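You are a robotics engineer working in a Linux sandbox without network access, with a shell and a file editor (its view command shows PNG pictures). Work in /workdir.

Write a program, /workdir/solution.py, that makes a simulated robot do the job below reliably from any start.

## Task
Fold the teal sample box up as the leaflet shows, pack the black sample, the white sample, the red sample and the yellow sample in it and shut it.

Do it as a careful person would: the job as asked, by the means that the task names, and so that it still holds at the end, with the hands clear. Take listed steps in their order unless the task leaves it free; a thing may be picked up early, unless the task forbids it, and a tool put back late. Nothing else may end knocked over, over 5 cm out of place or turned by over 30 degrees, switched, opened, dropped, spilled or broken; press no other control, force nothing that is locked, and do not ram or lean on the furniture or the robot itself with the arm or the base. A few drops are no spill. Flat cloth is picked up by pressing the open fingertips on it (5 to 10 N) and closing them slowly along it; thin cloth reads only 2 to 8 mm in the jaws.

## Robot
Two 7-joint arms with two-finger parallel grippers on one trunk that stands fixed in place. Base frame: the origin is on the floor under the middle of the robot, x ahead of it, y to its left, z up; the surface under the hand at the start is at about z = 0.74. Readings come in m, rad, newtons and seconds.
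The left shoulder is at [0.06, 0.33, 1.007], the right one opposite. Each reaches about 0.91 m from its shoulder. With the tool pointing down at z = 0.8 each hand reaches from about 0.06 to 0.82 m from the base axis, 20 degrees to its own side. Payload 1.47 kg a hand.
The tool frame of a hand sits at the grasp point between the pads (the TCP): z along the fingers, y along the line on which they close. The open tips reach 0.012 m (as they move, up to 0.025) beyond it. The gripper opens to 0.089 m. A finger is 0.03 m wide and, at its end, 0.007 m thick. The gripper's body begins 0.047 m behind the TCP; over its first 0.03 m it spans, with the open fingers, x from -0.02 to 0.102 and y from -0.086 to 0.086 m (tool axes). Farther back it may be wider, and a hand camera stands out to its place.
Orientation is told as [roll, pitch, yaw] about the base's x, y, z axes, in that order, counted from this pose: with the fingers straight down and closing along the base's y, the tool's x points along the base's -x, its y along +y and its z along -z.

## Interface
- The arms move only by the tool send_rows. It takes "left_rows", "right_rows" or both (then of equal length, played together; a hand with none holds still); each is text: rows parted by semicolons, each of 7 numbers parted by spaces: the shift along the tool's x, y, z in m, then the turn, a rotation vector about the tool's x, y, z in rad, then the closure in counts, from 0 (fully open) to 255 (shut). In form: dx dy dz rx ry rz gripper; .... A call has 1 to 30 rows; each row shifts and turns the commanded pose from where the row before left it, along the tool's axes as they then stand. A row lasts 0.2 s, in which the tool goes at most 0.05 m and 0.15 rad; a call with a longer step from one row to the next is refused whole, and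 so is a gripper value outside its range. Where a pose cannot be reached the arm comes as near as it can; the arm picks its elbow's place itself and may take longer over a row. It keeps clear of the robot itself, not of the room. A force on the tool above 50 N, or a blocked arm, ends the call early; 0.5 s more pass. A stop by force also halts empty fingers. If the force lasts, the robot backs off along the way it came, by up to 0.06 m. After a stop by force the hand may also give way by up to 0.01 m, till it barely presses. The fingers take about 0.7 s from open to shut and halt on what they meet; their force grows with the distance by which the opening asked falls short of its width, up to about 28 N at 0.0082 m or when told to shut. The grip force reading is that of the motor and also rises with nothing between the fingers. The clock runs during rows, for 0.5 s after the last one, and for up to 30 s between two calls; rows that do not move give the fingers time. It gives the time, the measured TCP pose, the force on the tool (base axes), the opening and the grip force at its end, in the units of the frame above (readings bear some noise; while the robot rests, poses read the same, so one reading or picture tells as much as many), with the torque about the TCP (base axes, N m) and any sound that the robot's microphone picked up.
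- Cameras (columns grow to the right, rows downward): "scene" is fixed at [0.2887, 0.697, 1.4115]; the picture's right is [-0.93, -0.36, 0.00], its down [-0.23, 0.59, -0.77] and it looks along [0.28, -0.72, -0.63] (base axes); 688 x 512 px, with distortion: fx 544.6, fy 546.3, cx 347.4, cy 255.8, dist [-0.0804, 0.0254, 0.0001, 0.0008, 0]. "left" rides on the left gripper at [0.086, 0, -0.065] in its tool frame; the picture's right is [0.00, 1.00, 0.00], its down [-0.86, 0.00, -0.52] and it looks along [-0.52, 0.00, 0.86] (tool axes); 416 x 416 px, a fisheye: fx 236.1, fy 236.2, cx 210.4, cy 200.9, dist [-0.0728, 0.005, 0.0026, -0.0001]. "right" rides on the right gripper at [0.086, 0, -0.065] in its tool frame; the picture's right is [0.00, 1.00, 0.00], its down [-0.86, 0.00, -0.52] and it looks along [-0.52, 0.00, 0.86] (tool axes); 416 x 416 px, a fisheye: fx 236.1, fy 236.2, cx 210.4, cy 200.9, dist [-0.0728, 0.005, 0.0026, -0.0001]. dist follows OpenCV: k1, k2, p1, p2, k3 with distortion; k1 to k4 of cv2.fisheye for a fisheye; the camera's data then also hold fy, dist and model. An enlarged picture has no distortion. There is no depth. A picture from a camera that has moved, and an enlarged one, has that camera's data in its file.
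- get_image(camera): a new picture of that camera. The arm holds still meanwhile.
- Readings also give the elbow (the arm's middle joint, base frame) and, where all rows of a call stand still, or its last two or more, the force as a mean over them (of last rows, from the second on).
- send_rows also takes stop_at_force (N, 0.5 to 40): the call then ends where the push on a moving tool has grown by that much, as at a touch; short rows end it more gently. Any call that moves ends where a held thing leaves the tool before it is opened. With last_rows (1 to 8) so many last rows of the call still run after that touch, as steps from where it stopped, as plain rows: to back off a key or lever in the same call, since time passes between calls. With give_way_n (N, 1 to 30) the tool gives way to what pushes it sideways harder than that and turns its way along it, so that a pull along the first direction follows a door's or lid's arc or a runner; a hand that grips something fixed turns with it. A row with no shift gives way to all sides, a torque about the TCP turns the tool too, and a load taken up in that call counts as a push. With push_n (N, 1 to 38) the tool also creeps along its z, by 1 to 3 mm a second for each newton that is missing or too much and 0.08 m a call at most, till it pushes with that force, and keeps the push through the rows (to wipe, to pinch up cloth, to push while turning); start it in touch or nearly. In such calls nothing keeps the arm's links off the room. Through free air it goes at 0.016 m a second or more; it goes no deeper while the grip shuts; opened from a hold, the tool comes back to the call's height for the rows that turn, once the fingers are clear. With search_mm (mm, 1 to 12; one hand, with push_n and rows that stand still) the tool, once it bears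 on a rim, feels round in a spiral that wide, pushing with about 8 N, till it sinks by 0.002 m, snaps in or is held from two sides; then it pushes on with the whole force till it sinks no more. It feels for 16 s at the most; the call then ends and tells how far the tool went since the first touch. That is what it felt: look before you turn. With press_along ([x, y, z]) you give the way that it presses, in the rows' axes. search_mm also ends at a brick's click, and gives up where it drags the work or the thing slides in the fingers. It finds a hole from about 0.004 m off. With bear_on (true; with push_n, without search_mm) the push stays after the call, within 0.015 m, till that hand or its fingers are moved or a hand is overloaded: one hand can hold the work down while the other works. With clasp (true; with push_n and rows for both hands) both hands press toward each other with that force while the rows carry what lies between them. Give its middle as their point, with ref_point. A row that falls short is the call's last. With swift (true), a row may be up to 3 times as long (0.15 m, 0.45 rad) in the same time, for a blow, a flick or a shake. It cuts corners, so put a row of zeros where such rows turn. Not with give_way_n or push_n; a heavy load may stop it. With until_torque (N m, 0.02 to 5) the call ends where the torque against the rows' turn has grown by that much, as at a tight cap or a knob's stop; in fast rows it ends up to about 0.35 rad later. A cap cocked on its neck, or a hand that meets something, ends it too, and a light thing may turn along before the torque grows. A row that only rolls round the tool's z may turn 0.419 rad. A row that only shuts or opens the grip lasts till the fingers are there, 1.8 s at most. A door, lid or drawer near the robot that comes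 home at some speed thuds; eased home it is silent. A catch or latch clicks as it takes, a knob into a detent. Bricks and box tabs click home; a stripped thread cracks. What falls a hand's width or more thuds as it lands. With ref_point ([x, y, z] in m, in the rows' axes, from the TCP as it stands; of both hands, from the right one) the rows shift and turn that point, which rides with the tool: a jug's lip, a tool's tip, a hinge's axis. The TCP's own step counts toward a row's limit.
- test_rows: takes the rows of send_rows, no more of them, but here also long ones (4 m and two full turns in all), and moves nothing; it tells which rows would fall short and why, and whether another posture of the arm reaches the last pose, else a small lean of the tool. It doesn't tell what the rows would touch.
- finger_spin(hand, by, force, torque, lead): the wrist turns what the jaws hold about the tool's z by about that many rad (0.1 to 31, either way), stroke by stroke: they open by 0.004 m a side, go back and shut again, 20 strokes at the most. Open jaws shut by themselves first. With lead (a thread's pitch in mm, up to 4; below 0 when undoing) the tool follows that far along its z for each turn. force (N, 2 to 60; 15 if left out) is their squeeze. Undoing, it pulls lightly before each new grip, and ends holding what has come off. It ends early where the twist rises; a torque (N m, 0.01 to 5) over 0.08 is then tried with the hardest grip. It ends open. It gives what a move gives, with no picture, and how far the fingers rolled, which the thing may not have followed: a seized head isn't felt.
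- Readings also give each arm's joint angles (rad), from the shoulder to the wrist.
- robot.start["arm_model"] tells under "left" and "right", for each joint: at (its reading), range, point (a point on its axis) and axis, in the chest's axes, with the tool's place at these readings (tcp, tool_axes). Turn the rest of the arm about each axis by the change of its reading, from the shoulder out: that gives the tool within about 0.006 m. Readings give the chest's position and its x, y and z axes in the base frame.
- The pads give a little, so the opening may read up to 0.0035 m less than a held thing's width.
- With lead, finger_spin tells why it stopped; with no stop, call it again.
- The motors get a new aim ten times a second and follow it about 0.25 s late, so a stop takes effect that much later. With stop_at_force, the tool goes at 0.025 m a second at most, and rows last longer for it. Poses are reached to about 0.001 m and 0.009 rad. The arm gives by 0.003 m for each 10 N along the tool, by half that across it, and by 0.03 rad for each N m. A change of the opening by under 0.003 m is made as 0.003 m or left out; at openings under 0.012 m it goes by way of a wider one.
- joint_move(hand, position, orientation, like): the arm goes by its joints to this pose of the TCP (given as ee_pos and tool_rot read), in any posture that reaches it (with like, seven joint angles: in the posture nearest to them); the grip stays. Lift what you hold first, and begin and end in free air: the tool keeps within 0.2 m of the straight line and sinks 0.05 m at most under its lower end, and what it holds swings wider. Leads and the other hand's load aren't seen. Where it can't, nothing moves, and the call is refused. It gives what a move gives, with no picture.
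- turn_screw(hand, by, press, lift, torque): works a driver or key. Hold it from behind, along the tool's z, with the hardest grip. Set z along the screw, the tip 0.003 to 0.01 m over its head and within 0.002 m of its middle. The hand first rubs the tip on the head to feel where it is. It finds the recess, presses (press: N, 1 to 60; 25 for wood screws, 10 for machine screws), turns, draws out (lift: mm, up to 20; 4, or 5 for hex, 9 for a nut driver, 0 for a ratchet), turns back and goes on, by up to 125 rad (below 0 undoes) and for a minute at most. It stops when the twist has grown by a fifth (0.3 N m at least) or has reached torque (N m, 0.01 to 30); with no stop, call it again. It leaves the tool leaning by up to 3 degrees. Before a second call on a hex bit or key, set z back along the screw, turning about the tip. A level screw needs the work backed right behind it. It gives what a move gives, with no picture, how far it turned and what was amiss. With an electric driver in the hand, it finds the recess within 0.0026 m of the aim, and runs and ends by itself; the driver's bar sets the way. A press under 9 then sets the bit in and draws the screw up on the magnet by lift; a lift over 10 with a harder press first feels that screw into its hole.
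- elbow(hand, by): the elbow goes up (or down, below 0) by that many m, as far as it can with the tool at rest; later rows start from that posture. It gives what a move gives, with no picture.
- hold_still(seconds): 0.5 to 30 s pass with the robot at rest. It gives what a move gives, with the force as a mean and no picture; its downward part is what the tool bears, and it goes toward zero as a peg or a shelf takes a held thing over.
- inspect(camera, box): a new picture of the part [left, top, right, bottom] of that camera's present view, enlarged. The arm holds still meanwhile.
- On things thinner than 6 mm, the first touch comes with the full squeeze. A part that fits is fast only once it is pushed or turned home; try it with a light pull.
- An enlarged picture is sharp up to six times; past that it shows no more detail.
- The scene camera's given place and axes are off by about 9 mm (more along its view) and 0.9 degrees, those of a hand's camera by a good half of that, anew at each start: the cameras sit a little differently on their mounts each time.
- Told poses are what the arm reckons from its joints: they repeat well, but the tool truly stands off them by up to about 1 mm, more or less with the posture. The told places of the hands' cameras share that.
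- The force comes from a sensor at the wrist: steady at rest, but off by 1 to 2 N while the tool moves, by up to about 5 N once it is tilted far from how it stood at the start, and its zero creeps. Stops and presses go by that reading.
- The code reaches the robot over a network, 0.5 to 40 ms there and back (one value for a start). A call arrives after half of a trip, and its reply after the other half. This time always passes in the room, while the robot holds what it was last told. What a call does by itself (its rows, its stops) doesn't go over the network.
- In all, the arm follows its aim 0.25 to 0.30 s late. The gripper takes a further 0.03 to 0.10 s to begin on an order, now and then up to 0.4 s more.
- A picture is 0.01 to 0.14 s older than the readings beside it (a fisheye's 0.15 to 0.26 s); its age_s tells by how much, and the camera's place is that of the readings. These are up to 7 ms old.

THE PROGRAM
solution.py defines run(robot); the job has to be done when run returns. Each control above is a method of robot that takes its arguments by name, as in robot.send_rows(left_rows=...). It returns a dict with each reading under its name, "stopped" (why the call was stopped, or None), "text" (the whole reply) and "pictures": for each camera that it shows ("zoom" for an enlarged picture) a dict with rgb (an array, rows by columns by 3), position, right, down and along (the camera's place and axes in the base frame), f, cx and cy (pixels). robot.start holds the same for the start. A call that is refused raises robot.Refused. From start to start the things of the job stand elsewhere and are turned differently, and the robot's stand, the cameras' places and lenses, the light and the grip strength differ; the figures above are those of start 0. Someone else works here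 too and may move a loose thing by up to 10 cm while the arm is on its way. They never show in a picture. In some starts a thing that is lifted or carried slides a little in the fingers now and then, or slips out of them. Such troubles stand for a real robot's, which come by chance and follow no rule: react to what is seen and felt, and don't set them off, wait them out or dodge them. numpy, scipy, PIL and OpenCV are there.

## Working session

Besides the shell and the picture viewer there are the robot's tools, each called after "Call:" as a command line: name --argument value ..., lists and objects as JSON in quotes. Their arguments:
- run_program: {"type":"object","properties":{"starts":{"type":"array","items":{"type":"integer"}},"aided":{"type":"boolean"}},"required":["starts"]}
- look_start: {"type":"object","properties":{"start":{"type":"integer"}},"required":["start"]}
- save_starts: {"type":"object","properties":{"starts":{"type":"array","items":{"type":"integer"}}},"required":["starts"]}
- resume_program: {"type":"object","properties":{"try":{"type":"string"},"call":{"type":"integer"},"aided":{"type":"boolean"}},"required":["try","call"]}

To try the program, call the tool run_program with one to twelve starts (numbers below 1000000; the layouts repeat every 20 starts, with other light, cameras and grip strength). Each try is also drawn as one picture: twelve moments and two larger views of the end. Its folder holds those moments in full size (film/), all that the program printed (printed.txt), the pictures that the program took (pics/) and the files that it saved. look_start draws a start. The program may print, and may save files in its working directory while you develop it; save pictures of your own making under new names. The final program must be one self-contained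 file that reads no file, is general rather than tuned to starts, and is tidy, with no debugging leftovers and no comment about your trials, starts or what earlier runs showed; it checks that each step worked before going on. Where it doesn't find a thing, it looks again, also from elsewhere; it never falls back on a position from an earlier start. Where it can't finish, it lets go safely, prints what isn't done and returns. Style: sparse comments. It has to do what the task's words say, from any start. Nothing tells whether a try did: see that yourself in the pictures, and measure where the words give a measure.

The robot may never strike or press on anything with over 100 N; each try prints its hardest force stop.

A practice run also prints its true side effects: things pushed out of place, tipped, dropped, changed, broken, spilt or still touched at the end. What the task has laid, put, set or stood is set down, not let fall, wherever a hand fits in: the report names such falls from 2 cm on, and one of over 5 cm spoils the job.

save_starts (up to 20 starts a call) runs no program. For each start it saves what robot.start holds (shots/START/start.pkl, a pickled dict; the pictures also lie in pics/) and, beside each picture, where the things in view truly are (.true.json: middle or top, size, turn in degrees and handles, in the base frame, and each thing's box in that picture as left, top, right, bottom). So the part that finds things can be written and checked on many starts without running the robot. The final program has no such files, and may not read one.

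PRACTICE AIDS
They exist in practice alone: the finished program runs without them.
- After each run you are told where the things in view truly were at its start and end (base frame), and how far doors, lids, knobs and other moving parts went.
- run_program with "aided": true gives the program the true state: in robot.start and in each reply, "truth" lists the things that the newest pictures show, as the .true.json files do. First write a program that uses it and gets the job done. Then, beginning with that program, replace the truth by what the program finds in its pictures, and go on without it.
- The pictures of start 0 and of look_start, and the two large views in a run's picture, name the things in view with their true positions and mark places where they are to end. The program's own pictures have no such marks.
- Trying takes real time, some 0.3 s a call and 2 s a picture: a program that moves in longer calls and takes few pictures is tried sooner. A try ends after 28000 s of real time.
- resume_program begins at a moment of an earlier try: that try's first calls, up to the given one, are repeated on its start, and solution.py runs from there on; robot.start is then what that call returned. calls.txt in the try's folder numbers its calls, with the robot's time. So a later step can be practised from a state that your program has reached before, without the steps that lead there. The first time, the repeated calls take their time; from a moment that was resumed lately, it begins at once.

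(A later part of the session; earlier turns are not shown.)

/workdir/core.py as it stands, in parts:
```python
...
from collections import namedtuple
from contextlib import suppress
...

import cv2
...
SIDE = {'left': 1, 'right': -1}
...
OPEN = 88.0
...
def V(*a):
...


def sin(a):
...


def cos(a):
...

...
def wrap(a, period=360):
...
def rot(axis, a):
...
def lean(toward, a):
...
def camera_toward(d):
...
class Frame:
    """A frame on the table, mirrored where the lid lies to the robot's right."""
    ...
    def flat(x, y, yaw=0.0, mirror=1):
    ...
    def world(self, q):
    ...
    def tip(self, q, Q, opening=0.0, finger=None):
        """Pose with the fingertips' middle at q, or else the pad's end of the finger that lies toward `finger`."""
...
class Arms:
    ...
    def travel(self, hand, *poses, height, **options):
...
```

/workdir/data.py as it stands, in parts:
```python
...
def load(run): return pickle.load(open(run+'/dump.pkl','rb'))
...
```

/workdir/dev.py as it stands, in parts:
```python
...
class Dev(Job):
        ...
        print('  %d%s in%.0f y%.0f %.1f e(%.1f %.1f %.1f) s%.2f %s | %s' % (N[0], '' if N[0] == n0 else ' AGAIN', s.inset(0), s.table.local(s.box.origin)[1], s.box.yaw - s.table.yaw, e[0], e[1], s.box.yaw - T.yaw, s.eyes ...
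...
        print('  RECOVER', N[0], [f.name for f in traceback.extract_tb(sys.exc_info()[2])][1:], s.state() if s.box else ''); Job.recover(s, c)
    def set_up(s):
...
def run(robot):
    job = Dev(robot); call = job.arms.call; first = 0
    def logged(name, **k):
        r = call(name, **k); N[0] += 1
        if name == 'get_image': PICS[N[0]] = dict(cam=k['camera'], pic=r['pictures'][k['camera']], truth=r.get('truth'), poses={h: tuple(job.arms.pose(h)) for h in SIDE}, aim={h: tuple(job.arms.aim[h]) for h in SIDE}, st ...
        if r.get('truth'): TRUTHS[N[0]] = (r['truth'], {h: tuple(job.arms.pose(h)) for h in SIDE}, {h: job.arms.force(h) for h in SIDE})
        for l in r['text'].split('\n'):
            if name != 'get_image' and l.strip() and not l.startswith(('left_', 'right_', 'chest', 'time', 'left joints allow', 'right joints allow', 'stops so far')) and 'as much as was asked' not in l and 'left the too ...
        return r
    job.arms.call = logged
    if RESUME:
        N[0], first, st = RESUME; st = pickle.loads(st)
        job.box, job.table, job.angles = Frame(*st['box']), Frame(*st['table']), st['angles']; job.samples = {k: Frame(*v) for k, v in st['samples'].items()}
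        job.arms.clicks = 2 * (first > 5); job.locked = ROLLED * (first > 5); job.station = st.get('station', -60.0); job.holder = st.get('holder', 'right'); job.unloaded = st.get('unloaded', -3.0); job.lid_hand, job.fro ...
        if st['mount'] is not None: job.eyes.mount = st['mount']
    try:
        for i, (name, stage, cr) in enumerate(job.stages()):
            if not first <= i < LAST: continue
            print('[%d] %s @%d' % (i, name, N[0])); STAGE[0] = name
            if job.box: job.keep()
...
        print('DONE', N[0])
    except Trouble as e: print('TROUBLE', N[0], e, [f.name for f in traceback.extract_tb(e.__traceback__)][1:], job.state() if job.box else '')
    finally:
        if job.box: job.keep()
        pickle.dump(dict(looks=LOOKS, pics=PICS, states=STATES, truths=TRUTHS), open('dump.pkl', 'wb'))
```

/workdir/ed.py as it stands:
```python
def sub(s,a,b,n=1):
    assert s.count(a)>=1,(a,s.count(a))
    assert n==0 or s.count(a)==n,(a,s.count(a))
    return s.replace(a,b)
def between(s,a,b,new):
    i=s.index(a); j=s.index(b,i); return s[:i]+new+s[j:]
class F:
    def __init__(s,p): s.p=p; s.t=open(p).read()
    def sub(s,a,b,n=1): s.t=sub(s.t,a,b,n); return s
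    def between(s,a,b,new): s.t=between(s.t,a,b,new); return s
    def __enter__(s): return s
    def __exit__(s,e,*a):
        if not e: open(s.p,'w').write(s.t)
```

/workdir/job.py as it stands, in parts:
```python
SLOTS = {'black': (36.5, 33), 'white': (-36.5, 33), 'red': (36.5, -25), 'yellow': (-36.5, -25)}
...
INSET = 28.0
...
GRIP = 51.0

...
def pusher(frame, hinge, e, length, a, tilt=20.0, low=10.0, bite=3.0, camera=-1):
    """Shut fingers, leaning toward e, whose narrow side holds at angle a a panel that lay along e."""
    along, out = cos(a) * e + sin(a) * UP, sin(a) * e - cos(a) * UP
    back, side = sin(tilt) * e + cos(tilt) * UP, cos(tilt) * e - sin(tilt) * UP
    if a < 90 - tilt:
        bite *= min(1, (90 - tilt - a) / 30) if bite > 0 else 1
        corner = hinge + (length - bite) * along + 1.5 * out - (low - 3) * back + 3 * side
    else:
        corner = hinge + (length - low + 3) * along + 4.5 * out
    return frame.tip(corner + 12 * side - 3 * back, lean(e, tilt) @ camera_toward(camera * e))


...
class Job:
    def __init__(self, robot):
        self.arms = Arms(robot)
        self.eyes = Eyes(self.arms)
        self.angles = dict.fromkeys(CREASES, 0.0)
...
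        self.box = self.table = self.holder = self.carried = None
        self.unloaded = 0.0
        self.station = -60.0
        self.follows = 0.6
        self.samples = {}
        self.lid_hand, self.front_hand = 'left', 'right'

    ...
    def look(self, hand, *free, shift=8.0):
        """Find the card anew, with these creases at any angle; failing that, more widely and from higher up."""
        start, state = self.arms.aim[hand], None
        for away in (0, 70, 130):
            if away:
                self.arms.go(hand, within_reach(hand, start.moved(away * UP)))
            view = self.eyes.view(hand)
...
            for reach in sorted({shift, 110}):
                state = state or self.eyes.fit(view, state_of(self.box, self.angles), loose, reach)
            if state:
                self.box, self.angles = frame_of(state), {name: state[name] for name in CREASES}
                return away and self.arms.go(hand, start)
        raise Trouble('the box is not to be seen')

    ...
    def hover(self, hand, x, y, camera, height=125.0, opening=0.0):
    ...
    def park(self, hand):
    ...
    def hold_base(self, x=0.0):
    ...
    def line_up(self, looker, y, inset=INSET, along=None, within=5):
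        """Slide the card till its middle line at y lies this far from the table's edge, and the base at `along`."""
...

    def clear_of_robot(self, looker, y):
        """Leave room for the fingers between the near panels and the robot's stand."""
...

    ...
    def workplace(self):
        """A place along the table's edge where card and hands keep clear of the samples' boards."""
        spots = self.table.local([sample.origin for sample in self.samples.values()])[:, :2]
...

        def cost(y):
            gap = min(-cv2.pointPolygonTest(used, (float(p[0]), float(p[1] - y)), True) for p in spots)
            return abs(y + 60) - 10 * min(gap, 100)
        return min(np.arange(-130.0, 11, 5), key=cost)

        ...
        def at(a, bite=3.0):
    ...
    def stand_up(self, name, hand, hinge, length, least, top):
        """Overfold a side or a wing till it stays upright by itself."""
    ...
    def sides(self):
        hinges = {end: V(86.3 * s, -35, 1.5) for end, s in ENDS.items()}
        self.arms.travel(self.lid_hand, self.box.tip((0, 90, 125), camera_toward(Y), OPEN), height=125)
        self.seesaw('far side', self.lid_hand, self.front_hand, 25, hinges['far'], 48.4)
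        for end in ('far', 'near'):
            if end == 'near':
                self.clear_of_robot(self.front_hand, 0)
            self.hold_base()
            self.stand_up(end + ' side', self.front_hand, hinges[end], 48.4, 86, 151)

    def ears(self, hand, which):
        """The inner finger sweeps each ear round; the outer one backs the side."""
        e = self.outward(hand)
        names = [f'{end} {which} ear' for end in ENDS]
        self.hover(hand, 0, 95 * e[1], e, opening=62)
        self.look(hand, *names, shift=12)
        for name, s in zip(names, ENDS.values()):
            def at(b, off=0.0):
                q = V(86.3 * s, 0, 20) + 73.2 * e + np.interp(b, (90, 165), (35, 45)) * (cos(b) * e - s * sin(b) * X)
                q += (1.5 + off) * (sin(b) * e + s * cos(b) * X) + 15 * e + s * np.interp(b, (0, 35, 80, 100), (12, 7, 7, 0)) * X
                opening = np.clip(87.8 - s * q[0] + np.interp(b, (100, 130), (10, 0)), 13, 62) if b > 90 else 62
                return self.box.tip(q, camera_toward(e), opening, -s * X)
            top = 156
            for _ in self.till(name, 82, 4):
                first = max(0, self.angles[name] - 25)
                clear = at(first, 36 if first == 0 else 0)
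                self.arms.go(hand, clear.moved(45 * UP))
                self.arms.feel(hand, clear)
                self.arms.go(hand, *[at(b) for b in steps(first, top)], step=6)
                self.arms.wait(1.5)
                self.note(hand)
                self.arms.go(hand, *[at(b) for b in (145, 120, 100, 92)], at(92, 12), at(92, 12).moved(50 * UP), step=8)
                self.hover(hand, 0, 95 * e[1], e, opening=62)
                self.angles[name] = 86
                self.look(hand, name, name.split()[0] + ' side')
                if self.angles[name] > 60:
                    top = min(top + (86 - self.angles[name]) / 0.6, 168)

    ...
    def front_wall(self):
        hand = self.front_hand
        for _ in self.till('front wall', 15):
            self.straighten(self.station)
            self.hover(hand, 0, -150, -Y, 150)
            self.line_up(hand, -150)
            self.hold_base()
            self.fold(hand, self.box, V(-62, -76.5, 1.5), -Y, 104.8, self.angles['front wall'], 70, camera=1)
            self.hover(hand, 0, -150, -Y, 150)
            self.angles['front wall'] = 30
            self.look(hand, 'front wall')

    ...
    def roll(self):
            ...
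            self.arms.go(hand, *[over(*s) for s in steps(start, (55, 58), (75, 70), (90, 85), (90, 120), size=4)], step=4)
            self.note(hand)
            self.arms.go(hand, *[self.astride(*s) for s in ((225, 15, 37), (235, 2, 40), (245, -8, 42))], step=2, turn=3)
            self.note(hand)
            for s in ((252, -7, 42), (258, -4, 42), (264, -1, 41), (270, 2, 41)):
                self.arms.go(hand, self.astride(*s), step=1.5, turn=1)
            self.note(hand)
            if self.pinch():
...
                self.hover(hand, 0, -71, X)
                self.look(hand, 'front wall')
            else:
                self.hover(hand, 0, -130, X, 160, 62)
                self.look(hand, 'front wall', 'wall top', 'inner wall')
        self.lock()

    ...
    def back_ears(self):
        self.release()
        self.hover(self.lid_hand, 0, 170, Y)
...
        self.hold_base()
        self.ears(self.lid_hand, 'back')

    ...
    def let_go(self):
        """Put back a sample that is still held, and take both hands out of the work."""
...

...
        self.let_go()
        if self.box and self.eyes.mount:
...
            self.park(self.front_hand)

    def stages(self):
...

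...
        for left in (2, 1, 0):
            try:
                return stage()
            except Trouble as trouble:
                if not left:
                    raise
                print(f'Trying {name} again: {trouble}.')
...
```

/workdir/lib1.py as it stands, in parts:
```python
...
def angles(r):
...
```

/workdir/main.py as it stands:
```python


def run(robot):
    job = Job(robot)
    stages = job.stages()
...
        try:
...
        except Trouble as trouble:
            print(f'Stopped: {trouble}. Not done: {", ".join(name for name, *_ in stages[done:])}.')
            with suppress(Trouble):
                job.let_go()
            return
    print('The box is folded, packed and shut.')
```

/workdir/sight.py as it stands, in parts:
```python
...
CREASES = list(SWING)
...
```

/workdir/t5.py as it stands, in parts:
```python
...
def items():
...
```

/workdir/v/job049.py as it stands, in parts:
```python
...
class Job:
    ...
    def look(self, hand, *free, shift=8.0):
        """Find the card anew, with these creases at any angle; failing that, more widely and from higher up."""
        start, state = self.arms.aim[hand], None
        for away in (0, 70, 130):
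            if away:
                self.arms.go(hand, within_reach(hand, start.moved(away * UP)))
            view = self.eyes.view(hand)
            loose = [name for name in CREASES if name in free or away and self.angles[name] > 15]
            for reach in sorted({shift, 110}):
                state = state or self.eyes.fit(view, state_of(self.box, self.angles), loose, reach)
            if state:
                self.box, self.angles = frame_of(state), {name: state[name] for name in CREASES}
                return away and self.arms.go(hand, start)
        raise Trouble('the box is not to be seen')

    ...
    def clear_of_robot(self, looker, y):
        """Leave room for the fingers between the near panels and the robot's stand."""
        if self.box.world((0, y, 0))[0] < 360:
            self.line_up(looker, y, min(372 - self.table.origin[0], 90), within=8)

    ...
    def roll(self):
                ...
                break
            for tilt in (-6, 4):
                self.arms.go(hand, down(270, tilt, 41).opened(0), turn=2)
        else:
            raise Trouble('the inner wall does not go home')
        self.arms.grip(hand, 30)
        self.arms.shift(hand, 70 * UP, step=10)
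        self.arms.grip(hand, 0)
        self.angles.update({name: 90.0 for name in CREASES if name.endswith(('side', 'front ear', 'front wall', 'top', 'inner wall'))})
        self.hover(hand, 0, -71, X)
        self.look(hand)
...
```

```bash
cd /workdir && python3 - <<'EOF'
from ed import *
with F('job.py') as f:
    f.sub("        self.angles = dict.fromkeys(CREASES, 0.0)\n","        self.angles = dict.fromkeys(CREASES, 0.0)\n        self.locked = []\n")
    f.sub("loose = [name for name in CREASES if name in free or away and self.angles[name] > 15]","loose = [name for name in CREASES if name in free or away and self.angles[name] > 15 and name not in self.locked]")
    f.sub("self.angles.update({name: 90.0 for name in CREASES if name.endswith(('side', 'front ear', 'front wall', 'top', 'inner wall'))})","self.angles.update(dict.fromkeys(ROLLED, 90.0))")
    f.sub("        self.angles.update({'wall top': 90.0, 'inner wall': 90.0})\n","        self.angles.update(dict.fromkeys(ROLLED, 90.0))\n        self.locked = ROLLED\n")
    f.sub("INSET = 28.0\n","ROLLED = [name for name in CREASES if name.endswith(('side', 'front ear', 'front wall', 'wall top', 'inner wall'))]\nINSET = 28.0\nCLEAR_X = 375.0\n")
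    f.sub('''        if self.box.world((0, y, 0))[0] < 360:
            self.line_up(looker, y, min(372 - self.table.origin[0], 90), within=8)''','''        if self.box.world((0, y, 0))[0] < CLEAR_X - 12:
            self.line_up(looker, y, CLEAR_X - self.table.origin[0], within=8)''')
    f.sub('''        used = np.float32([(0, -190), (120, -190), (175, -135), (205, -45), (205, 250), (120, 315), (0, 315)])
''','''        more = max(0, CLEAR_X - 80 - self.table.origin[0])
        used = np.float32([(0, -190), (120, -190), (175, -135), (205, -45), (205, 250), (120, 315), (0, 315)]) + np.float32((more, 0))
''')
    f.sub('''        self.hover(self.lid_hand, 0, 170, Y)
        self.hold_base()
''','''        self.hover(self.lid_hand, 0, 170, Y)
        if self.box.origin[0] < CLEAR_X - 60:
            self.clear_of_robot(self.lid_hand, 0)
        self.hold_base()
''')
    f.between("    def recover(self):","    def attempt(self",'''    def recover(self, creases):
        self.let_go()
        if self.box and self.eyes.mount:
            self.arms.travel(self.front_hand, self.box.tip((0, 20, 260), camera_toward(X), OPEN), height=260)
            self.look(self.front_hand, *[name for name in CREASES if name.endswith(creases)], shift=40)
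            self.park(self.front_hand)

    def stages(self):
        """Each stage's name, its method, and the creases that it may leave at any angle."""
        return [('laying the blank at the table edge', self.set_up, ()),
                ('folding the sides', self.sides, ('side', 'ear')),
                ('folding the front ears', self.front_ears, ('front ear',)),
                ('raising the front wall', self.front_wall, ('front wall',)),
                ('creasing its top', self.wall_top, ('front wall', 'wall top')),
                ('rolling the inner wall in', self.roll, ('front wall', 'wall top', 'inner wall')),
                ('folding the back ears', self.back_ears, ('back ear',)),
                ('raising the back wall', self.back_wall, ('back wall',)),
                ('folding the flap', self.flap, ('back wall', 'flap')),
                ('folding the wings', self.wings, ('back wall', 'wing')),
                ('raising the lid', self.open_box, ('back wall',)),
                *[(f'packing the {name} sample', partial(self.pack, name), ('back wall',)) for name in SLOTS],
                ('shutting the lid', self.shut, ('back wall', 'lid', 'flap'))]

''')
    f.sub("def attempt(self, name, stage):","def attempt(self, name, stage, creases):")
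    f.sub("self.recover()","self.recover(creases)")
with F('core.py') as f: f.sub("from contextlib import suppress\n","from contextlib import suppress\nfrom functools import partial\n")
with F('main.py') as f:
    f.sub("for done, (name, stage) in enumerate(stages):","for done, stage in enumerate(stages):").sub("job.attempt(name, stage)","job.attempt(*stage)").sub("name for name, _ in","name for name, *_ in")
with F('dev.py') as f:
    f.sub("def recover(s):","def recover(s, c):").sub("Job.recover(s)","Job.recover(s, c)").sub("(name, stage) in enumerate","(name, stage, cr) in enumerate").sub("job.attempt(name, stage)","job.attempt(name, stage, cr)")
    f.sub("job.arms.clicks = 2 * (first > 5);","job.arms.clicks = 2 * (first > 5); job.locked = ROLLED * (first > 5);")
EOF
grep -v "^  \*" runs/050_start29/printed.txt | sed -n 1,62p | cut -c1-130; python3 mk.py dev 99 runs/050_start32 103 1
```

```text
[0] setting the blank at the table edge @0
  edge 395.4 0.00 {'b': 8, 'w': 12, 'r': 10, 'y': 14}
  13 in219 y-82 -42.0 e(-5.2 -3.0 0.1) s0.98  | 
  25 in147 y-56 -15.9 e(-5.3 -3.3 -0.1) s0.98  | 
  37 in46 y-53 0.3 e(-3.9 -2.6 -0.0) s0.99  | 
  51 in26 y-60 -0.4 e(-3.3 -2.7 -0.4) s0.98  | 
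  68 in25 y-57 -0.4 e(-0.8 0.4 -0.4) s0.98  | 
  edge 399.3 0.00 station -60 {'l': [2.6, -2.0, -15.0, -0.2, 0.4, 0.3], 'r': [2.2, 0.6, 25.3, 0.0, 0.4, -0.2]}
[1] the sides @69
  83 in24 y-58 -0.4 e(-2.0 -0.5 -0.4) s0.93 FS:1(+0) | 
  92 in25 y-60 0.8 e(-1.4 -0.6 -0.3) s0.96 FS:36(-1) | FS=37
  105 in25 y-59 0.6 e(-1.3 -0.6 -0.4) s0.98 FS:36(-1) | 
  114 in23 y-61 2.9 e(-1.9 -0.8 -0.3) s0.95 FS:92(-0) FFE:-33(-0) FBE:-20(+13) | FS=92 FFE=-33 FBE=-33
  119 in25 y-60 3.4 e(-0.5 0.6 0.1) s0.99 NS:3(+3) | 
  129 in31 y-59 1.7 e(-0.3 0.3 -0.1) s0.96 NS:88(-0) NFE:-15(-0) NBE:-16(-1) | NS=88 NFE=-15 NBE=-15
[2] the front ears @129
  131 in30 y-60 1.4 e(-1.2 -0.3 -0.4) s0.99 NFE:-16(-1) FFE:-34(+99) | 
  139 in30 y-60 1.4 e(-0.9 0.4 -0.4) s0.98 NFE:86(-2) NS:84(-0) | NS=85 NFE=87
  147 in30 y-59 1.5 e(-0.7 0.3 -0.3) s0.97 FFE:86(-1) FS:88(-0) | FS=89 FFE=88
[3] the front wall @147
  157 in29 y-58 1.6 e(-1.3 1.3 -0.2) s0.95 FW:29(+1) | FW=29 IW=1
[4] the wall top @157
  165 in29 y-60 1.7 e(-1.0 -0.4 -0.1) s0.91 FW:39(-0) WT:45(-1) | FW=39 WT=46 IW=1 NFE=87 FFE=88
[5] rolling the inner wall in @165
  182 in29 y-63 1.7 e(-1.5 -2.8 -0.2) s0.92 FW:93(+4) | WT=78
  NOTE[187] heard: click, click
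  195 in29 y-63 1.5 e(-1.4 -2.4 -0.3) s0.96 FW:92(+3) | WT=85 IW=94
[6] the back ears @195
  207 in27 y-60 1.7 e(-0.9 -0.5 -0.1) s0.99 NBE:-16(-1) FBE:-34(-1) | 
  215 in29 y-60 1.5 e(-0.3 -0.7 -0.4) s0.98 NBE:85(-2) NS:89(-0) | NBE=87
  223 in29 y-59 1.5 e(-0.1 -0.4 -0.3) s0.97 FBE:86(-1) FS:90(+0) | FBE=87
[7] the back wall @223
  227 in29 y-59 1.8 e(-0.5 0.2 -0.1) s0.97  | 
  238 in30 y-129 0.4 e(-0.2 0.8 -0.4) s0.97  | 
  242 in30 y-130 0.5 e(-0.0 -0.5 -0.3) s0.99 BW:0(+0) | 
  258 in31 y-130 0.5 e(-1.0 -1.0 -0.3) s0.97 BW:38(+99) | 
  272 in32 y-130 0.6 e(-1.2 -0.5 -0.1) s0.97 BW:4(+99) | 
[8] the flap @272
  285 in32 y-131 0.5 e(-0.3 -2.1 -0.2) s1.00  | BW=2 L=2 tilt4
  291 in34 y-131 0.4 e(0.1 -2.2 -0.3) s0.95 F:51(-0) | F=51 tilt4
[9] the wings @291
  316 in32 y-130 0.6 e(-1.8 -1.4 0.2) s1.00 FW:-0(-0) |  tilt5
  327 in37 y-129 -1.2 e(-1.9 -1.7 -0.1) s1.00 FW:33(-1) | FW=34 tilt4
  341 in37 y-130 -1.1 e(-1.4 -0.9 -0.0) s1.00 FW:34(-1) | BW=4 tilt5
  350 in37 y-130 -1.2 e(-2.1 -1.7 0.2) s1.00 FW:95(-1) | FW=96 tilt5
  353 in39 y-130 -1.7 e(-0.0 -1.8 -0.3) s0.99 NW:1(+1) |  tilt5
  363 in43 y-127 -0.8 e(2.2 0.5 -0.4) s1.00 NW:93(-1) | NW=94 tilt5
[10] raising the lid @363
  376 in41 y-129 -0.7 e(0.7 -0.4 0.1) s0.91 BW:5(+99) | 
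  381 in38 y-129 -0.2 e(0.2 -1.2 -0.2) s0.97  | 
  387 in30 y-129 0.5 e(0.2 -1.5 0.2) s0.91  | 
  392 in26 y-129 0.8 e(-0.2 -1.7 0.0) s0.92  | 
  402 in25 y-128 0.8 e(-0.7 -0.2 0.1) s0.85 BW:45(+99) | 
  411 in54 y-104 1.2 e(-1.2 -0.4 0.1) s0.96  | 
  421 in89 y-79 0.9 e(-0.6 -0.3 -0.2) s0.92  | BW=40
  432 in118 y-60 1.4 e(-0.1 -0.3 0.3) s0.92  | 
  436 in116 y-59 1.1 e(-1.7 0.8 -0.4) s0.97 BW:39(-1) | 
[11] packing the black sample @437
  441 (4 calls) moved 6 e [-1.9 -0.9 -2. ] -2 1.7
Trying packing the black sample again: a sample slipped out of the fingers.
  RECOVER 445 ['<lambda>', 'pack', 'take', 'shift', 'go'] 
  452 in116 y-60 1.3 e(-1.0 -0.6 -0.1) s0.90 FW:86(+99) WT:26(-60) IW:0(+99) BW:34(-5) L:13(+6) F:48(-3) NS:91(+2) NW:92(-1) NFE:6
```

Call:
resume_program --try "runs/050_start32" --call 103 --aided true

```text
start 32: the program ran to its end; ended at 370 s after 92 calls; force stops 0; side effects: sample box right front ear is still touched; picture: runs/051_start32/film.png
truly, at the start (base frame, m): teal sample box middle [0.43, -0.089, 0.741], turned 3.0 degrees; black sample middle [0.583, 0.238, 0.761], turned -8.0 degrees; teal sample box inside top [0.43, -0.088, 0.743], turned 3.0 degrees; white sample middle [0.596, 0.333, 0.761], turned -8.0 degrees; red sample middle [0.492, -0.441, 0.761], turned 83.0 degrees; yellow sample middle [0.397, -0.429, 0.761], turned 83.0 degrees; parts board middle [0.445, -0.435, 0.746], turned 83.0 degrees; teal sample box inner wall middle [0.44, -0.244, 0.741], turned to 0.0 degrees (shut 90.0, open 0.0); teal sample box wall top middle [0.438, -0.217, 0.741], turned to -0.0 degrees (shut 90.0, open 0.0); teal sample box lid middle [0.418, 0.107, 0.741], turned to 0.0 degrees (shut 90.0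, open 0.0); teal sample box right lid wing middle [0.518, 0.116, 0.741], turned to 0.0 degrees (shut 90.0, open 0.0); teal sample box back wall middle [0.424, 0.011, 0.741], turned to -0.0 degrees (shut 90.0, open 0.0); teal sample box front wall middle [0.436, -0.19, 0.741], turned to -0.0 degrees (shut 90.0, open 0.0); teal sample box right front ear middle [0.547, -0.185, 0.741], turned to -0.0 degrees (shut 90.0, open 0.0); teal sample box right back ear middle [0.534, 0.017, 0.741], turned to 0.0 degrees (shut 90.0, open 0.0); teal sample box lid flap middle [0.413, 0.197, 0.741], turned to 0.0 degrees (shut 90.0, open 0.0)
truly, at the end (base frame, m): teal sample box middle [0.38, -0.067, 0.742], turned -1.0 degrees; black sample middle [0.583, 0.238, 0.761], turned -8.0 degrees; teal sample box inside top [0.38, -0.066, 0.743], turned -1.0 degrees; white sample middle [0.596, 0.333, 0.761], turned -8.0 degrees; red sample middle [0.492, -0.441, 0.761], turned 83.0 degrees; yellow sample middle [0.397, -0.429, 0.761], turned 83.0 degrees; teal sample box right front ear middle [0.485, -0.166, 0.763], turned to -34.4 degrees (shut 90.0, open 0.0); teal sample box right side middle [0.47, -0.069, 0.765], turned to 81.8 degrees (shut 90.0, open 0.0); teal sample box wall top middle [0.378, -0.196, 0.742], turned to -0.0 degrees (shut 90.0, open 0.0); teal sample box front wall middle [0.379, -0.168, 0.742], turned to 0.0 degrees (shut 90.0, open 0.0); teal sample box inner wall middle [0.378, -0.222, 0.742], turned to -0.0 degrees (shut 90.0, open 0.0); teal sample box right back ear middle [0.488, 0.025, 0.763], turned to -38.2 degrees (shut 90.0, open 0.0); teal sample box left front ear middle [0.32, -0.142, 0.768], turned to 85.9 degrees (shut 90.0, open 0.0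); leaflet middle [0.763, -0.07, 0.873], turned -76.0 degrees; parts board middle [0.445, -0.435, 0.746], turned 83.0 degrees; teal sample box back wall middle [0.382, 0.033, 0.742], turned to -0.0 degrees (shut 90.0, open 0.0)
truly, parts that move: teal sample box inner wall turns from 90 (shut) to 0 (open) degrees: 0 at the start, 0 to 0 on the way, -0 at the end; teal sample box wall top turns from 90 (shut) to 0 (open) degrees: -0 at the start, -0 to -0 on the way, -0 at the end; teal sample box lid turns from 90 (shut) to 0 (open) degrees: 0 at the start, -0.1 to 1.9 on the way, 0 at the end; teal sample box right lid wing turns from 90 (shut) to 0 (open) degrees: 0 at the start, 0 to 0 on the way, 0 at the end; teal sample box back wall turns from 90 (shut) to 0 (open) degrees: -0 at the start, -0 to 3.5 on the way, -0 at the end; teal sample box front wall turns from 90 (shut) to 0 (open) degrees: -0 at the start, -0 to 0.1 on the way, 0 at the end; teal sample box right front ear turns from 90 (shut) to 0 (open) degrees: -0 at the start, -68.4 to -0 on the way, -34.4 at the end; teal sample box right back ear turns from 90 (shut) to 0 (open) degrees: 0 at the start, -68.4 to 0.1 on the way, -38.2 at the end
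[1] folding the sides @103
  115 in27 y-62 -1.8 e(-0.7 1.3 0.1) s0.95 FS:93(-1) FFE:-38(+0) FBE:-39(-0) | FS=94 FFE=-38 FBE=-38
  128 in64 y-65 -1.9 e(-1.5 1.2 -0.1) s0.91  | 
  137 in103 y-67 -2.2 e(-1.6 1.2 0.0) s0.98  | 
  145 in123 y-68 -2.4 e(-0.6 1.0 -0.2) s0.99  | 
  150 in126 y-69 -2.5 e(0.6 0.6 -0.3) s0.99 NS:2(+1) | 
  *157 NS=149 NFE=-39 NBE=-39 F[-5  2  9] w0.0
  160 in133 y-69 -1.0 e(1.3 0.5 -0.3) s0.97 NS:88(-1) NFE:-20(-0) NBE:-20(+0) | NS=89 NFE=-20 NBE=-20
[2] folding the front ears @160
  162 in132 y-69 -0.9 e(0.5 0.5 -0.2) s0.99 NFE:-20(-0) FFE:-39(+99) | 
  *167 NFE=156 F[0 0 1] w21.2
  170 in132 y-69 -0.9 e(0.6 0.2 -0.1) s0.98 NFE:84(-2) NS:85(-1) | NS=86 NFE=86
Trying folding the front ears again: the right hand met something on its way.
  RECOVER 173 ['front_ears', 'ears', 'feel'] FS=82 FFE=-35
  179 in132 y-70 -0.6 e(0.1 -1.8 0.1) s0.84 NFE:87(+1) FFE:3(+37) | 
  182 in132 y-67 -0.9 e(1.0 0.7 -0.2) s0.98 NFE:84(-2) FFE:-35(-0) | 
Trying folding the front ears again: the right hand met something on its way.
  RECOVER 184 ['front_ears', 'ears', 'feel'] 
  190 in131 y-68 -1.0 e(0.1 -0.3 0.1) s0.97 NFE:86(+0) FFE:7(+42) | 
  193 in132 y-67 -0.9 e(0.8 0.5 0.1) s0.98 NFE:84(-2) FFE:-35(-0) | 
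TROUBLE 195 the right hand met something on its way ['attempt', 'front_ears', 'ears', 'feel']
```

```bash
cd /workdir && python3 - <<'EOF'
from ed import *
with F('job.py') as f:
    f.sub("clear = at(first, 36 if first == 0 else 0)","clear = at(first, max(36, 18 - 60 * sin(self.angles[name])) if first == 0 else 0)")
    f.sub('''        for end in ('far', 'near'):
            if end == 'near':
                self.clear_of_robot(self.front_hand, 0)
            self.hold_base()
            self.stand_up(end + ' side', self.front_hand, hinges[end], 48.4, 86, 151)''','''        for end, top in (('far', 149), ('near', 151)):
            if end == 'near':
                self.clear_of_robot(self.front_hand, 0)
            self.hold_base()
            self.stand_up(end + ' side', self.front_hand, hinges[end], 48.4, 86, top)''')
EOF
python3 mk.py dev 99 runs/051_start32 170 2
```

```text
(no output)
```

Call:
resume_program --try "runs/051_start32" --call 170 --aided true

```text
start 32: the program ran to its end; ended at 446 s after 87 calls; force stops 0; side effects: sample box is still touched; picture: runs/052_start32/film.png
truly, at the start (base frame, m): teal sample box middle [0.43, -0.089, 0.741], turned 3.0 degrees; black sample middle [0.583, 0.238, 0.761], turned -8.0 degrees; teal sample box inside top [0.43, -0.088, 0.743], turned 3.0 degrees; white sample middle [0.596, 0.333, 0.761], turned -8.0 degrees; red sample middle [0.492, -0.441, 0.761], turned 83.0 degrees; yellow sample middle [0.397, -0.429, 0.761], turned 83.0 degrees; parts board middle [0.445, -0.435, 0.746], turned 83.0 degrees; teal sample box inner wall middle [0.44, -0.244, 0.741], turned to 0.0 degrees (shut 90.0, open 0.0); teal sample box wall top middle [0.438, -0.217, 0.741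], turned to -0.0 degrees (shut 90.0, open 0.0); teal sample box lid middle [0.418, 0.107, 0.741], turned to 0.0 degrees (shut 90.0, open 0.0); teal sample box right lid wing middle [0.518, 0.116, 0.741], turned to 0.0 degrees (shut 90.0, open 0.0); teal sample box back wall middle [0.424, 0.011, 0.741], turned to -0.0 degrees (shut 90.0, open 0.0); teal sample box front wall middle [0.436, -0.19, 0.741], turned to -0.0 degrees (shut 90.0, open 0.0); teal sample box right front ear middle [0.547, -0.185, 0.741], turned to -0.0 degrees (shut 90.0, open 0.0); teal sample box right back ear middle [0.534, 0.017, 0.741], turned to 0.0 degrees (shut 90.0, open 0.0); teal sample box lid flap middle [0.413, 0.197, 0.741], turned to 0.0 degrees (shut 90.0, open 0.0)
truly, at the end (base frame, m): teal sample box middle [0.277, -0.073, 0.741], turned 0.0 degrees; black sample middle [0.583, 0.238, 0.761], turned -8.0 degrees; teal sample box inside top [0.277, -0.071, 0.743], turned 0.0 degrees; white sample middle [0.596, 0.333, 0.761], turned -8.0 degrees; red sample middle [0.492, -0.441, 0.761], turned 83.0 degrees; yellow sample middle [0.397, -0.429, 0.761], turned 83.0 degrees; teal sample box back wall middle [0.277, 0.028, 0.741], turned to 0.0 degrees (shut 90.0, open 0.0); teal sample box inner wall middle [0.278, -0.228, 0.742], turned to 0.0 degrees (shut 90.0, open 0.0); teal sample box right side middle [0.364, -0.072, 0.766], turned to 89.4 degrees (shut 90.0, open 0.0); teal sample box left side middle [0.189, -0.073, 0.766], turned to 85.9 degrees (shut 90.0, open 0.0); teal sample box left back ear middle [0.18, 0.026, 0.765], turned to -19.8 degrees (shut 90.0, open 0.0); teal sample box right back ear middle [0.381, 0.022, 0.765], turned to -38.3 degrees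 (shut 90.0, open 0.0); teal sample box wall top middle [0.278, -0.201, 0.742], turned to 0.1 degrees (shut 90.0, open 0.0); teal sample box left front ear middle [0.218, -0.148, 0.768], turned to 85.7 degrees (shut 90.0, open 0.0); teal sample box front wall middle [0.278, -0.174, 0.742], turned to 0.1 degrees (shut 90.0, open 0.0); teal sample box right front ear middle [0.335, -0.148, 0.766], turned to 85.5 degrees (shut 90.0, open 0.0)
truly, parts that move: teal sample box inner wall turns from 90 (shut) to 0 (open) degrees: 0 at the start, 0 to 0 on the way, 0 at the end; teal sample box wall top turns from 90 (shut) to 0 (open) degrees: -0 at the start, -0 to 0.1 on the way, 0.1 at the end; teal sample box lid turns from 90 (shut) to 0 (open) degrees: 0 at the start, 0 to 0 on the way, -0 at the end; teal sample box right lid wing turns from 90 (shut) to 0 (open) degrees: 0 at the start, 0 to 0 on the way, 0 at the end; teal sample box back wall turns from 90 (shut) to 0 (open) degrees: -0 at the start, -0 to -0 on the way, 0 at the end; teal sample box front wall turns from 90 (shut) to 0 (open) degrees: -0 at the start, -0 to 0.2 on the way, 0.1 at the end; teal sample box right front ear turns from 90 (shut) to 0 (open) degrees: -0 at the start, -38.4 to 155.5 on the way, 85.5 at the end; teal sample box right back ear turns from 90 (shut) to 0 (open) degrees: 0 at the start, -38.4 to 0 on the way, -38.3 at the end
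[2] folding the front ears @170
  172 in133 y-69 -0.9 e(0.9 0.7 -0.1) s0.98 NFE:84(-2) FFE:-38(-0) | NS=86 NFE=86 NBE=-20 FS=94 FFE=-38 FBE=-38
  *177 FS=90 FFE=155 F[0 0 1] w21.2
  180 in133 y-68 -0.9 e(1.6 0.8 -0.1) s0.96 FFE:84(-2) FS:89(-0) | FFE=86
[3] raising the front wall @180
  191 in98 y-69 -0.5 e(1.7 0.8 -0.1) s0.95  | 
  202 in57 y-70 0.1 e(0.8 0.5 0.1) s0.98  | 
  221 in31 y-72 0.1 e(0.6 0.6 0.1) s0.96  | 
  NOTE[224] right hand out of reach, approached as far as the arm can: row 6 (row 6: the arm would meet the robot's body; short by 0.018 m and 0.035 rad)
Trying raising the front wall again: the right hand cannot reach a pose.
  RECOVER 224 ['front_wall', 'fold', 'go'] 
  230 in27 y-72 0.1 e(-0.5 0.3 0.1) s0.88 FW:-1(-1) | 
  NOTE[240] right hand out of reach, approached as far as the arm can: row 4 (row 4: joint 2, 4 at its end (1 is at the shoulder); short by 0.025 m and 0.052 rad)
Trying raising the front wall again: the right hand cannot reach a pose.
  RECOVER 240 ['front_wall', 'fold', 'go'] 
  246 in27 y-72 0.0 e(-0.5 -0.1 0.0) s0.90 FW:-1(-1) | 
  NOTE[257] right hand out of reach, approached as far as the arm can: row 4 (row 4: joint 4 at its end (1 is at the shoulder); short by 0.028 m and 0.07 rad)
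TROUBLE 257 the right hand cannot reach a pose ['attempt', 'front_wall', 'fold', 'go']
```

```bash
cd /workdir && python3 - <<'EOF'
from ed import *
with F('job.py') as f:
    f.sub('''    return frame.tip(corner + 12 * side - 3 * back, lean(e, tilt) @ camera_toward(camera * e))
''','''    tip = corner + 12 * side - 3 * back
    # Close to the robot the hand also leans away from it, as far as its knuckles clear the table.
    away = np.clip(0.33 * (268 - frame.world(hinge)[0]), 0, np.clip(1.6 * (tip[2] + 50 * cos(tilt) - 11), 0, 18))
    return frame.tip(tip, rot(np.cross(back, X), away) @ lean(e, tilt) @ camera_toward(camera * e))
''')
    f.sub("def clear_of_robot(self, looker, y):","def clear_of_robot(self, looker, y, slack=12):").sub("[0] < CLEAR_X - 12:","[0] < CLEAR_X - slack:")
    f.sub('''        if self.box.origin[0] < CLEAR_X - 60:
            self.clear_of_robot(self.lid_hand, 0)
''','''        self.clear_of_robot(self.lid_hand, 0, 60)
''')
    f.sub('''            self.hold_base()
            start = (self.angles['front wall'] - 3, 2)
            self.hover(hand, 0, -150, -Y, 150)
''','''            self.hover(hand, 0, -150, -Y, 150)
            self.clear_of_robot(hand, 0, 60)
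            self.hold_base()
            start = (self.angles['front wall'] - 3, 2)
''')
EOF
python3 mk.py dev 99 runs/052_start32 221 3
```

```text
(no output)
```

Call:
resume_program --try "runs/052_start32" --call 221 --aided true

```text
start 32: the program ran to its end; ended at 936 s after 297 calls; force stops 0; side effects: sample box lid is still touched; picture: runs/053_start32/film.png
truly, at the start (base frame, m): teal sample box middle [0.43, -0.089, 0.741], turned 3.0 degrees; black sample middle [0.583, 0.238, 0.761], turned -8.0 degrees; teal sample box inside top [0.43, -0.088, 0.743], turned 3.0 degrees; white sample middle [0.596, 0.333, 0.761], turned -8.0 degrees; red sample middle [0.492, -0.441, 0.761], turned 83.0 degrees; yellow sample middle [0.397, -0.429, 0.761], turned 83.0 degrees; parts board middle [0.445, -0.435, 0.746], turned 83.0 degrees; teal sample box inner wall middle [0.44, -0.244, 0.741], turned to 0.0 degrees (shut 90.0, open 0.0); teal sample box wall top middle [0.438, -0.217, 0.741], turned to -0.0 degrees (shut 90.0, open 0.0); teal sample box lid middle [0.418, 0.107, 0.741], turned to 0.0 degrees (shut 90.0, open 0.0); teal sample box right lid wing middle [0.518, 0.116, 0.741], turned to 0.0 degrees (shut 90.0, open 0.0); teal sample box back wall middle [0.424, 0.011, 0.741], turned to -0.0 degrees (shut 90.0, open 0.0); teal sample box front wall middle [0.436, -0.19, 0.741], turned to -0.0 degrees (shut 90.0, open 0.0); teal sample box right front ear middle [0.547, -0.185, 0.741], turned to -0.0 degrees (shut 90.0, open 0.0); teal sample box right back ear middle [0.534, 0.017, 0.741], turned to 0.0 degrees (shut 90.0, open 0.0); teal sample box lid flap middle [0.413, 0.197, 0.741], turned to 0.0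 degrees (shut 90.0, open 0.0)
truly, at the end (base frame, m): teal sample box middle [0.274, -0.131, 0.747], turned -1.0 degrees; black sample middle [0.583, 0.238, 0.761], turned -8.0 degrees; teal sample box inside top [0.274, -0.129, 0.748], turned -1.0 degrees; white sample middle [0.596, 0.333, 0.761], turned -8.0 degrees; red sample middle [0.492, -0.441, 0.761], turned 83.0 degrees; yellow sample middle [0.397, -0.429, 0.761], turned 83.0 degrees; teal sample box lid middle [0.279, 0.065, 0.746], turned to 2.4 degrees (shut 90.0, open 0.0); teal sample box back wall middle [0.277, -0.03, 0.742], turned to 4.5 degrees (shut 90.0, open 0.0); teal sample box left back ear middle [0.216, -0.053, 0.766], turned to 85.9 degrees (shut 90.0, open 0.0); teal sample box left lid wing middle [0.179, 0.071, 0.746], turned to 1.2 degrees (shut 90.0, open 0.0); teal sample box right back ear middle [0.335, -0.06, 0.765], turned to 95.3 degrees (shut 90.0, open 0.0); teal sample box right lid wing middle [0.379, 0.066, 0.746], turned to 0.0 degrees (shut 90.0, open 0.0); teal sample box lid flap middle [0.281, 0.148, 0.765], turned to 50.7 degrees (shut 90.0, open 0.0); teal sample box left side middle [0.187, -0.127, 0.771], turned to 89.5 degrees (shut 90.0, open 0.0); teal sample box right side middle [0.36, -0.131, 0.771], turned to 91.6 degrees (shut 90.0, open 0.0); teal sample box wall top middle [0.272, -0.201, 0.8], turned to 88.0 degrees (shut 90.0, open 0.0)
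truly, parts that move: teal sample box inner wall turns from 90 (shut) to 0 (open) degrees: 0 at the start, 0 to 105.3 on the way, 91.2 at the end; teal sample box wall top turns from 90 (shut) to 0 (open) degrees: -0 at the start, -0 to 97.8 on the way, 88 at the end; teal sample box lid turns from 90 (shut) to 0 (open) degrees: 0 at the start, 0 to 5.7 on the way, 2.4 at the end; teal sample box right lid wing turns from 90 (shut) to 0 (open) degrees: 0 at the start, 0 to 0 on the way, 0 at the end; teal sample box back wall turns from 90 (shut) to 0 (open) degrees: -0 at the start, -0 to 90.5 on the way, 4.5 at the end; teal sample box front wall turns from 90 (shut) to 0 (open) degrees: -0 at the start, -0 to 90.6 on the way, 89.4 at the end; teal sample box right front ear turns from 90 (shut) to 0 (open) degrees: -0 at the start, -38.3 to 155.5 on the way, 89.6 at the end; teal sample box right back ear turns from 90 (shut) to 0 (open) degrees: 0 at the start, -38.4 to 167.6 on the way, 95.3 at the end
FE=90 F[1 1 5] w48.1
  *283 IW=52 F[0 1 3] w34.0
  *287 FW=89 WT=81 IW=86 F[-4  2 17] w18.4
  *288 WT=74 IW=98 F[-5  1 16] w15.1
  293 in128 y-79 -0.2 e(0.4 -1.4 -0.2) s0.99 FW:94(+5) | WT=79 IW=100
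  NOTE[298] heard: click, click
  305 in127 y-79 -0.3 e(-0.0 -1.3 -0.3) s0.97 FW:95(+6) | WT=86 IW=93
[6] folding the back ears @305
  317 in126 y-76 -0.2 e(0.2 0.3 -0.2) s0.99 NBE:-20(-0) FBE:-39(-1) | 
  *322 NBE=156 F[1 0 0] w20.9
  325 in129 y-76 -0.0 e(1.7 0.4 -0.0) s0.98 NBE:85(-1) NS:89(-1) | NBE=86
  *330 FS=92 FBE=148 F[6 4 1] w22.3
  333 in130 y-79 -2.8 e(0.6 -0.6 0.1) s0.98 FBE:80(-2) FS:91(-1) | FBE=81
  *337 FBE=168 F[0 0 0] w14.0
  340 in128 y-78 -2.4 e(-0.7 -0.5 -0.2) s0.97 FBE:94(-2) FS:91(-0) | FBE=96
[7] raising the back wall @340
  344 in128 y-77 -2.6 e(-0.1 0.1 -0.4) s0.85  | 
  355 in40 y-131 -2.4 e(-0.1 -0.3 -0.2) s0.78  | WT=88
  367 in27 y-126 1.8 e(-0.4 -0.2 -0.0) s0.95  | IW=91
  377 in30 y-132 -0.6 e(-0.5 -0.2 0.1) s0.98  | 
  381 in31 y-133 -0.8 e(0.1 -0.7 -0.0) s0.99 BW:-0(-0) | 
  391 in28 y-132 -1.1 e(0.2 -0.6 -0.0) s0.99  | 
  400 in25 y-132 -1.5 e(-0.2 -0.3 -0.4) s0.99  | 
  *410 BW=90 F=2 F[0 1 0] w0.0
  413 in25 y-132 -1.5 e(-0.3 -0.5 -0.4) s0.97 BW:39(+99) | 
  431 in26 y-131 -1.6 e(-0.2 0.3 -0.2) s0.97 BW:3(+99) | 
[8] folding the flap @431
  443 in25 y-132 -1.7 e(0.6 -1.1 0.2) s1.00  | BW=2 L=2 tilt4
  *446 F=103 tilt4 F[ 0  3 -1] w0.0
  449 in25 y-132 -1.6 e(0.8 -0.9 0.3) s0.98 F:50(-0) | F=51 tilt4
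[9] folding the wings @449
  NOTE[466] right hand out of reach, approached as far as the arm can: row 8 (row 8: joint 1, 7 at its end (1 is at the shoulder); short by 0.004 m and 0.0 rad)
Trying folding the wings again: the right hand cannot reach a pose.
  RECOVER 466 ['wings', 'seesaw', 'hold', 'press', 'go']  tilt3
  473 in23 y-132 -1.6 e(-1.0 -0.4 -0.2) s0.87 BW:6(+2) NW:-1(+99) FW:2(+99) | 
  NOTE[492] right hand out of reach, approached as far as the arm can: row 8 (row 8: joint 1, 7 at its end (1 is at the shoulder); short by 0.004 m and 0.0 rad)
Trying folding the wings again: the right hand cannot reach a pose.
  RECOVER 492 ['wings', 'seesaw', 'hold', 'press', 'go']  tilt4
  499 in24 y-130 -1.3 e(-0.6 1.0 -0.2) s0.95 BW:7(+2) NW:60(+99) FW:0(+99) | BW=5
  NOTE[518] right hand out of reach, approached as far as the arm can: row 8 (row 8: joint 1, 7 at its end (1 is at the shoulder); short by 0.004 m and 0.0 rad)
TROUBLE 518 the right hand cannot reach a pose ['attempt', 'wings', 'seesaw', 'hold', 'press', 'go']  tilt4
```

```bash
cd /workdir && python3 - <<'EOF'
import pickle,numpy as np
d=pickle.load(open('shots/12/start.pkl','rb'))
np.set_printoptions(precision=3,suppress=True,linewidth=200)
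for h in ('left','right'):
    m=d['arm_model'][h]; print(h,{k:v for k,v in m.items() if k!='joints'} if isinstance(m,dict) else m)
    for j in m['joints']: print('  ',j)
print(d['chest position'],d['chest axes'])
EOF
sed -n 1,22p runs/053_start32/printed.txt | cut -c1-140
```

```text
left {'at': [0.48171, -0.07208, 0.05306, 1.95931, 0.00384, 1.25315, -2.60752], 'range': [[-3.05433, 3.05433], [-2.02458, 2.05949], [-3.05433, 3.05433], [-0.05236, 3.15905], [-3.05433, 3.05433], [-1.65806, 3.10669], [-3.05433, 3.05433]], 'point': [[0.06, 0.33, 0.0], [0.06, 0.33, 0.0], [0.0413, 0.3398, 0.2922], [0.0864, 0.3131, 0.296], [0.3872, 0.135, 0.2631], [0.3872, 0.135, 0.2631], [0.4528, 0.0963, 0.1662]], 'axis': [[0.0, 0.0, -1.0], [0.4633, 0.8862, 0.0], [0.0638, -0.0334, -0.9974], [0.5096, 0.8604, 0.0038], [-0.8183, 0.4832, 0.3112], [0.5085, 0.861, 0.0001], [-0.0011, 0.0005, 1.0]], 'slides': [False, False, False, False, False, False, False], 'tcp': [0.4529, 0.0963, 0.0164], 'tool_axes': [[-1.0, -0.0005, -0.0011], [-0.0005, 1.0, -0.0005], [0.0011, -0.0005, -1.0]]}
[3] raising the front wall @221
  *228 FW=63 WT=8 IW=7 NS=86 NFE=86 NBE=-20 FS=89 FFE=87 FBE=-38 F[ 1 -1  0] w0.0
  231 in29 y-71 -0.3 e(0.3 1.2 -0.3) s0.95 FW:30(+99) | WT=1 IW=1 FFE=86
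[4] creasing its top @231
  242 in64 y-73 -0.2 e(-0.6 0.9 -0.2) s0.96  | FW=27
  259 in105 y-75 0.0 e(0.2 1.3 0.0) s0.97  | 
  267 in124 y-76 0.1 e(0.3 1.3 0.1) s0.96  | 
  *274 FW=91 WT=95 IW=11 NS=90 NFE=94 FFE=91 F[1 0 3] w0.0
  277 in127 y-77 -0.3 e(1.0 0.4 -0.3) s0.93 FW:37(+99) WT:48(+0) | WT=48 IW=1 NFE=86 FFE=86
[5] rolling the inner wall in @277
  *282 WT=98 IW=17 NFE=90 FFE=90 F[1 1 5] w48.1
  *283 IW=52 F[0 1 3] w34.0
  *287 FW=89 WT=81 IW=86 F[-4  2 17] w18.4
  *288 WT=74 IW=98 F[-5  1 16] w15.1
  293 in128 y-79 -0.2 e(0.4 -1.4 -0.2) s0.99 FW:94(+5) | WT=79 IW=100
  NOTE[298] heard: click, click
  305 in127 y-79 -0.3 e(-0.0 -1.3 -0.3) s0.97 FW:95(+6) | WT=86 IW=93
[6] folding the back ears @305
  317 in126 y-76 -0.2 e(0.2 0.3 -0.2) s0.99 NBE:-20(-0) FBE:-39(-1) | 
  *322 NBE=156 F[1 0 0] w20.9
  325 in129 y-76 -0.0 e(1.7 0.4 -0.0) s0.98 NBE:85(-1) NS:89(-1) | NBE=86
  *330 FS=92 FBE=148 F[6 4 1] w22.3Traceback (most recent call last):
  File "<stdin>", line 6, in <module>
KeyError: 'joints'
```

```bash
cd /workdir && python3 - <<'EOF'
import pickle,numpy as np
from scipy.optimize import least_squares
exec(open('core.py').read())
np.set_printoptions(precision=0,suppress=True,linewidth=200)
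d=pickle.load(open('shots/12/start.pkl','rb'))
def fk(m,q):
    R=np.eye(3);t=np.zeros(3)
    for a,p,x,v in zip(m['at'],m['point'],m['axis'],q):
        r=Rotation.from_rotvec(V(*x)*(v-a)).as_matrix(); p=V(*p); t=t+R@(p-r@p); R=R@r
    return (R@V(*m['tcp'])+t+V(0,0,1.007))*1000, R@np.array(m['tool_axes']).T
for h in SIDE:
    m=d['arm_model'][h]; print(h,np.degrees(m['at']),np.degrees(m['range']).T.tolist().__repr__()[:0], np.round(np.degrees(m['range'])).tolist(), m['axis'][0])
    s=SIDE[h]
    pose=Frame.flat(267,-22*s).tip((0,0,0),lean(Y*s,10)@camera_toward(Y*s),OPEN)
    rng=np.random.default_rng(0); sols=[]
    for q1 in range(-170,171,20):
        for k in range(6):
            def f(x):
                q=np.r_[np.radians(q1),x]; p,R=fk(m,q); return np.r_[(p-pose.p)/100,Rotation.from_matrix(R.T@pose.R).as_rotvec()]
            x0=V(*m['at'][1:])+rng.normal(0,0.5,6)*(k>0); x0[1]+=m['at'][0]-np.radians(q1)
            r=least_squares(f,x0)
            q=wrap(np.degrees(r.x)); 
            if r.cost<1e-6 and 0<q[2]<181 and abs(q[3])<90: print('  ',q1,q); break
EOF
```

```text
left [  28.   -4.    3.  112.    0.   72. -149.]  [[-175.0, 175.0], [-116.0, 118.0], [-175.0, 175.0], [-3.0, 181.0], [-175.0, 175.0], [-95.0, 178.0], [-175.0, 175.0]] [0.0, 0.0, -1.0]
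   -170 [ -17. -138.  149.  -24.   12.  163.]
   -150 [ -13. -154.  149.   -0.   11.  146.]
   -130 [ -12. -171.  149.   17.   11.  133.]
   -110 [-12. 172. 148.  30.  13. 123.]
   -90 [-14. 153. 147.  42.  16. 114.]
   -70 [-18. 134. 145.  55.  21. 105.]
   -50 [-32. 114. 143.  72.  34.  95.]
   -30 [  72.   81.  142.  -89.   61. -159.]
   -10 [  27.   59.  145.  -53.   20. -175.]
   10 [ 17.  42. 149. -24.  12. 163.]
   30 [ 13.  26. 149.  -0.  11. 146.]
   50 [ 12.   9. 149.  17.  11. 133.]
   70 [ 12.  -8. 148.  30.  13. 123.]
   90 [ 14. -27. 147.  42.  16. 114.]
   110 [ 18. -46. 145.  55.  21. 105.]
   130 [ 32. -66. 143.  72.  34.  95.]
   150 [ -72.  -99.  142.  -89.   61. -159.]
   170 [ -27. -121.  145.  -53.   20. -175.]
right [  79.  -34.  -46.  121.  -24.   84. -139.]  [[-175.0, 175.0], [-116.0, 118.0], [-175.0, 175.0], [-3.0, 181.0], [-175.0, 175.0], [-95.0, 178.0], [-175.0, 175.0]] [0.0, 0.0, 1.0]
   -170 [ -17. -138.  149.  -24.   12.  163.]
   -150 [ -13. -154.  149.   -0.   11.  146.]
   -130 [ -12. -171.  149.   17.   11.  133.]
   -110 [-12. 172. 148.  30.  13. 123.]
   -90 [-14. 153. 147.  42.  16. 114.]
   -70 [-18. 134. 145.  55.  21. 105.]
   -50 [-32. 114. 143.  72.  34.  95.]
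   -30 [  72.   81.  142.  -89.   61. -159.]
   -10 [  27.   59.  145.  -53.   20. -175.]
   10 [ 17.  42. 149. -24.  12. 163.]
   30 [ 13.  26. 149.  -0.  11. 146.]
   50 [ 12.   9. 149.  17.  11. 133.]
   70 [ 12.  -8. 148.  30.  13. 123.]
   90 [ 14. -27. 147.  42.  16. 114.]
   110 [ 19. -46. 145.  55.  21. 105.]
   130 [ 32. -66. 143.  72.  35.  95.]
   150 [ -72.  -99.  142.  -89.   62. -159.]
   170 [ -27. -121.  145.  -53.   20. -175.]
```

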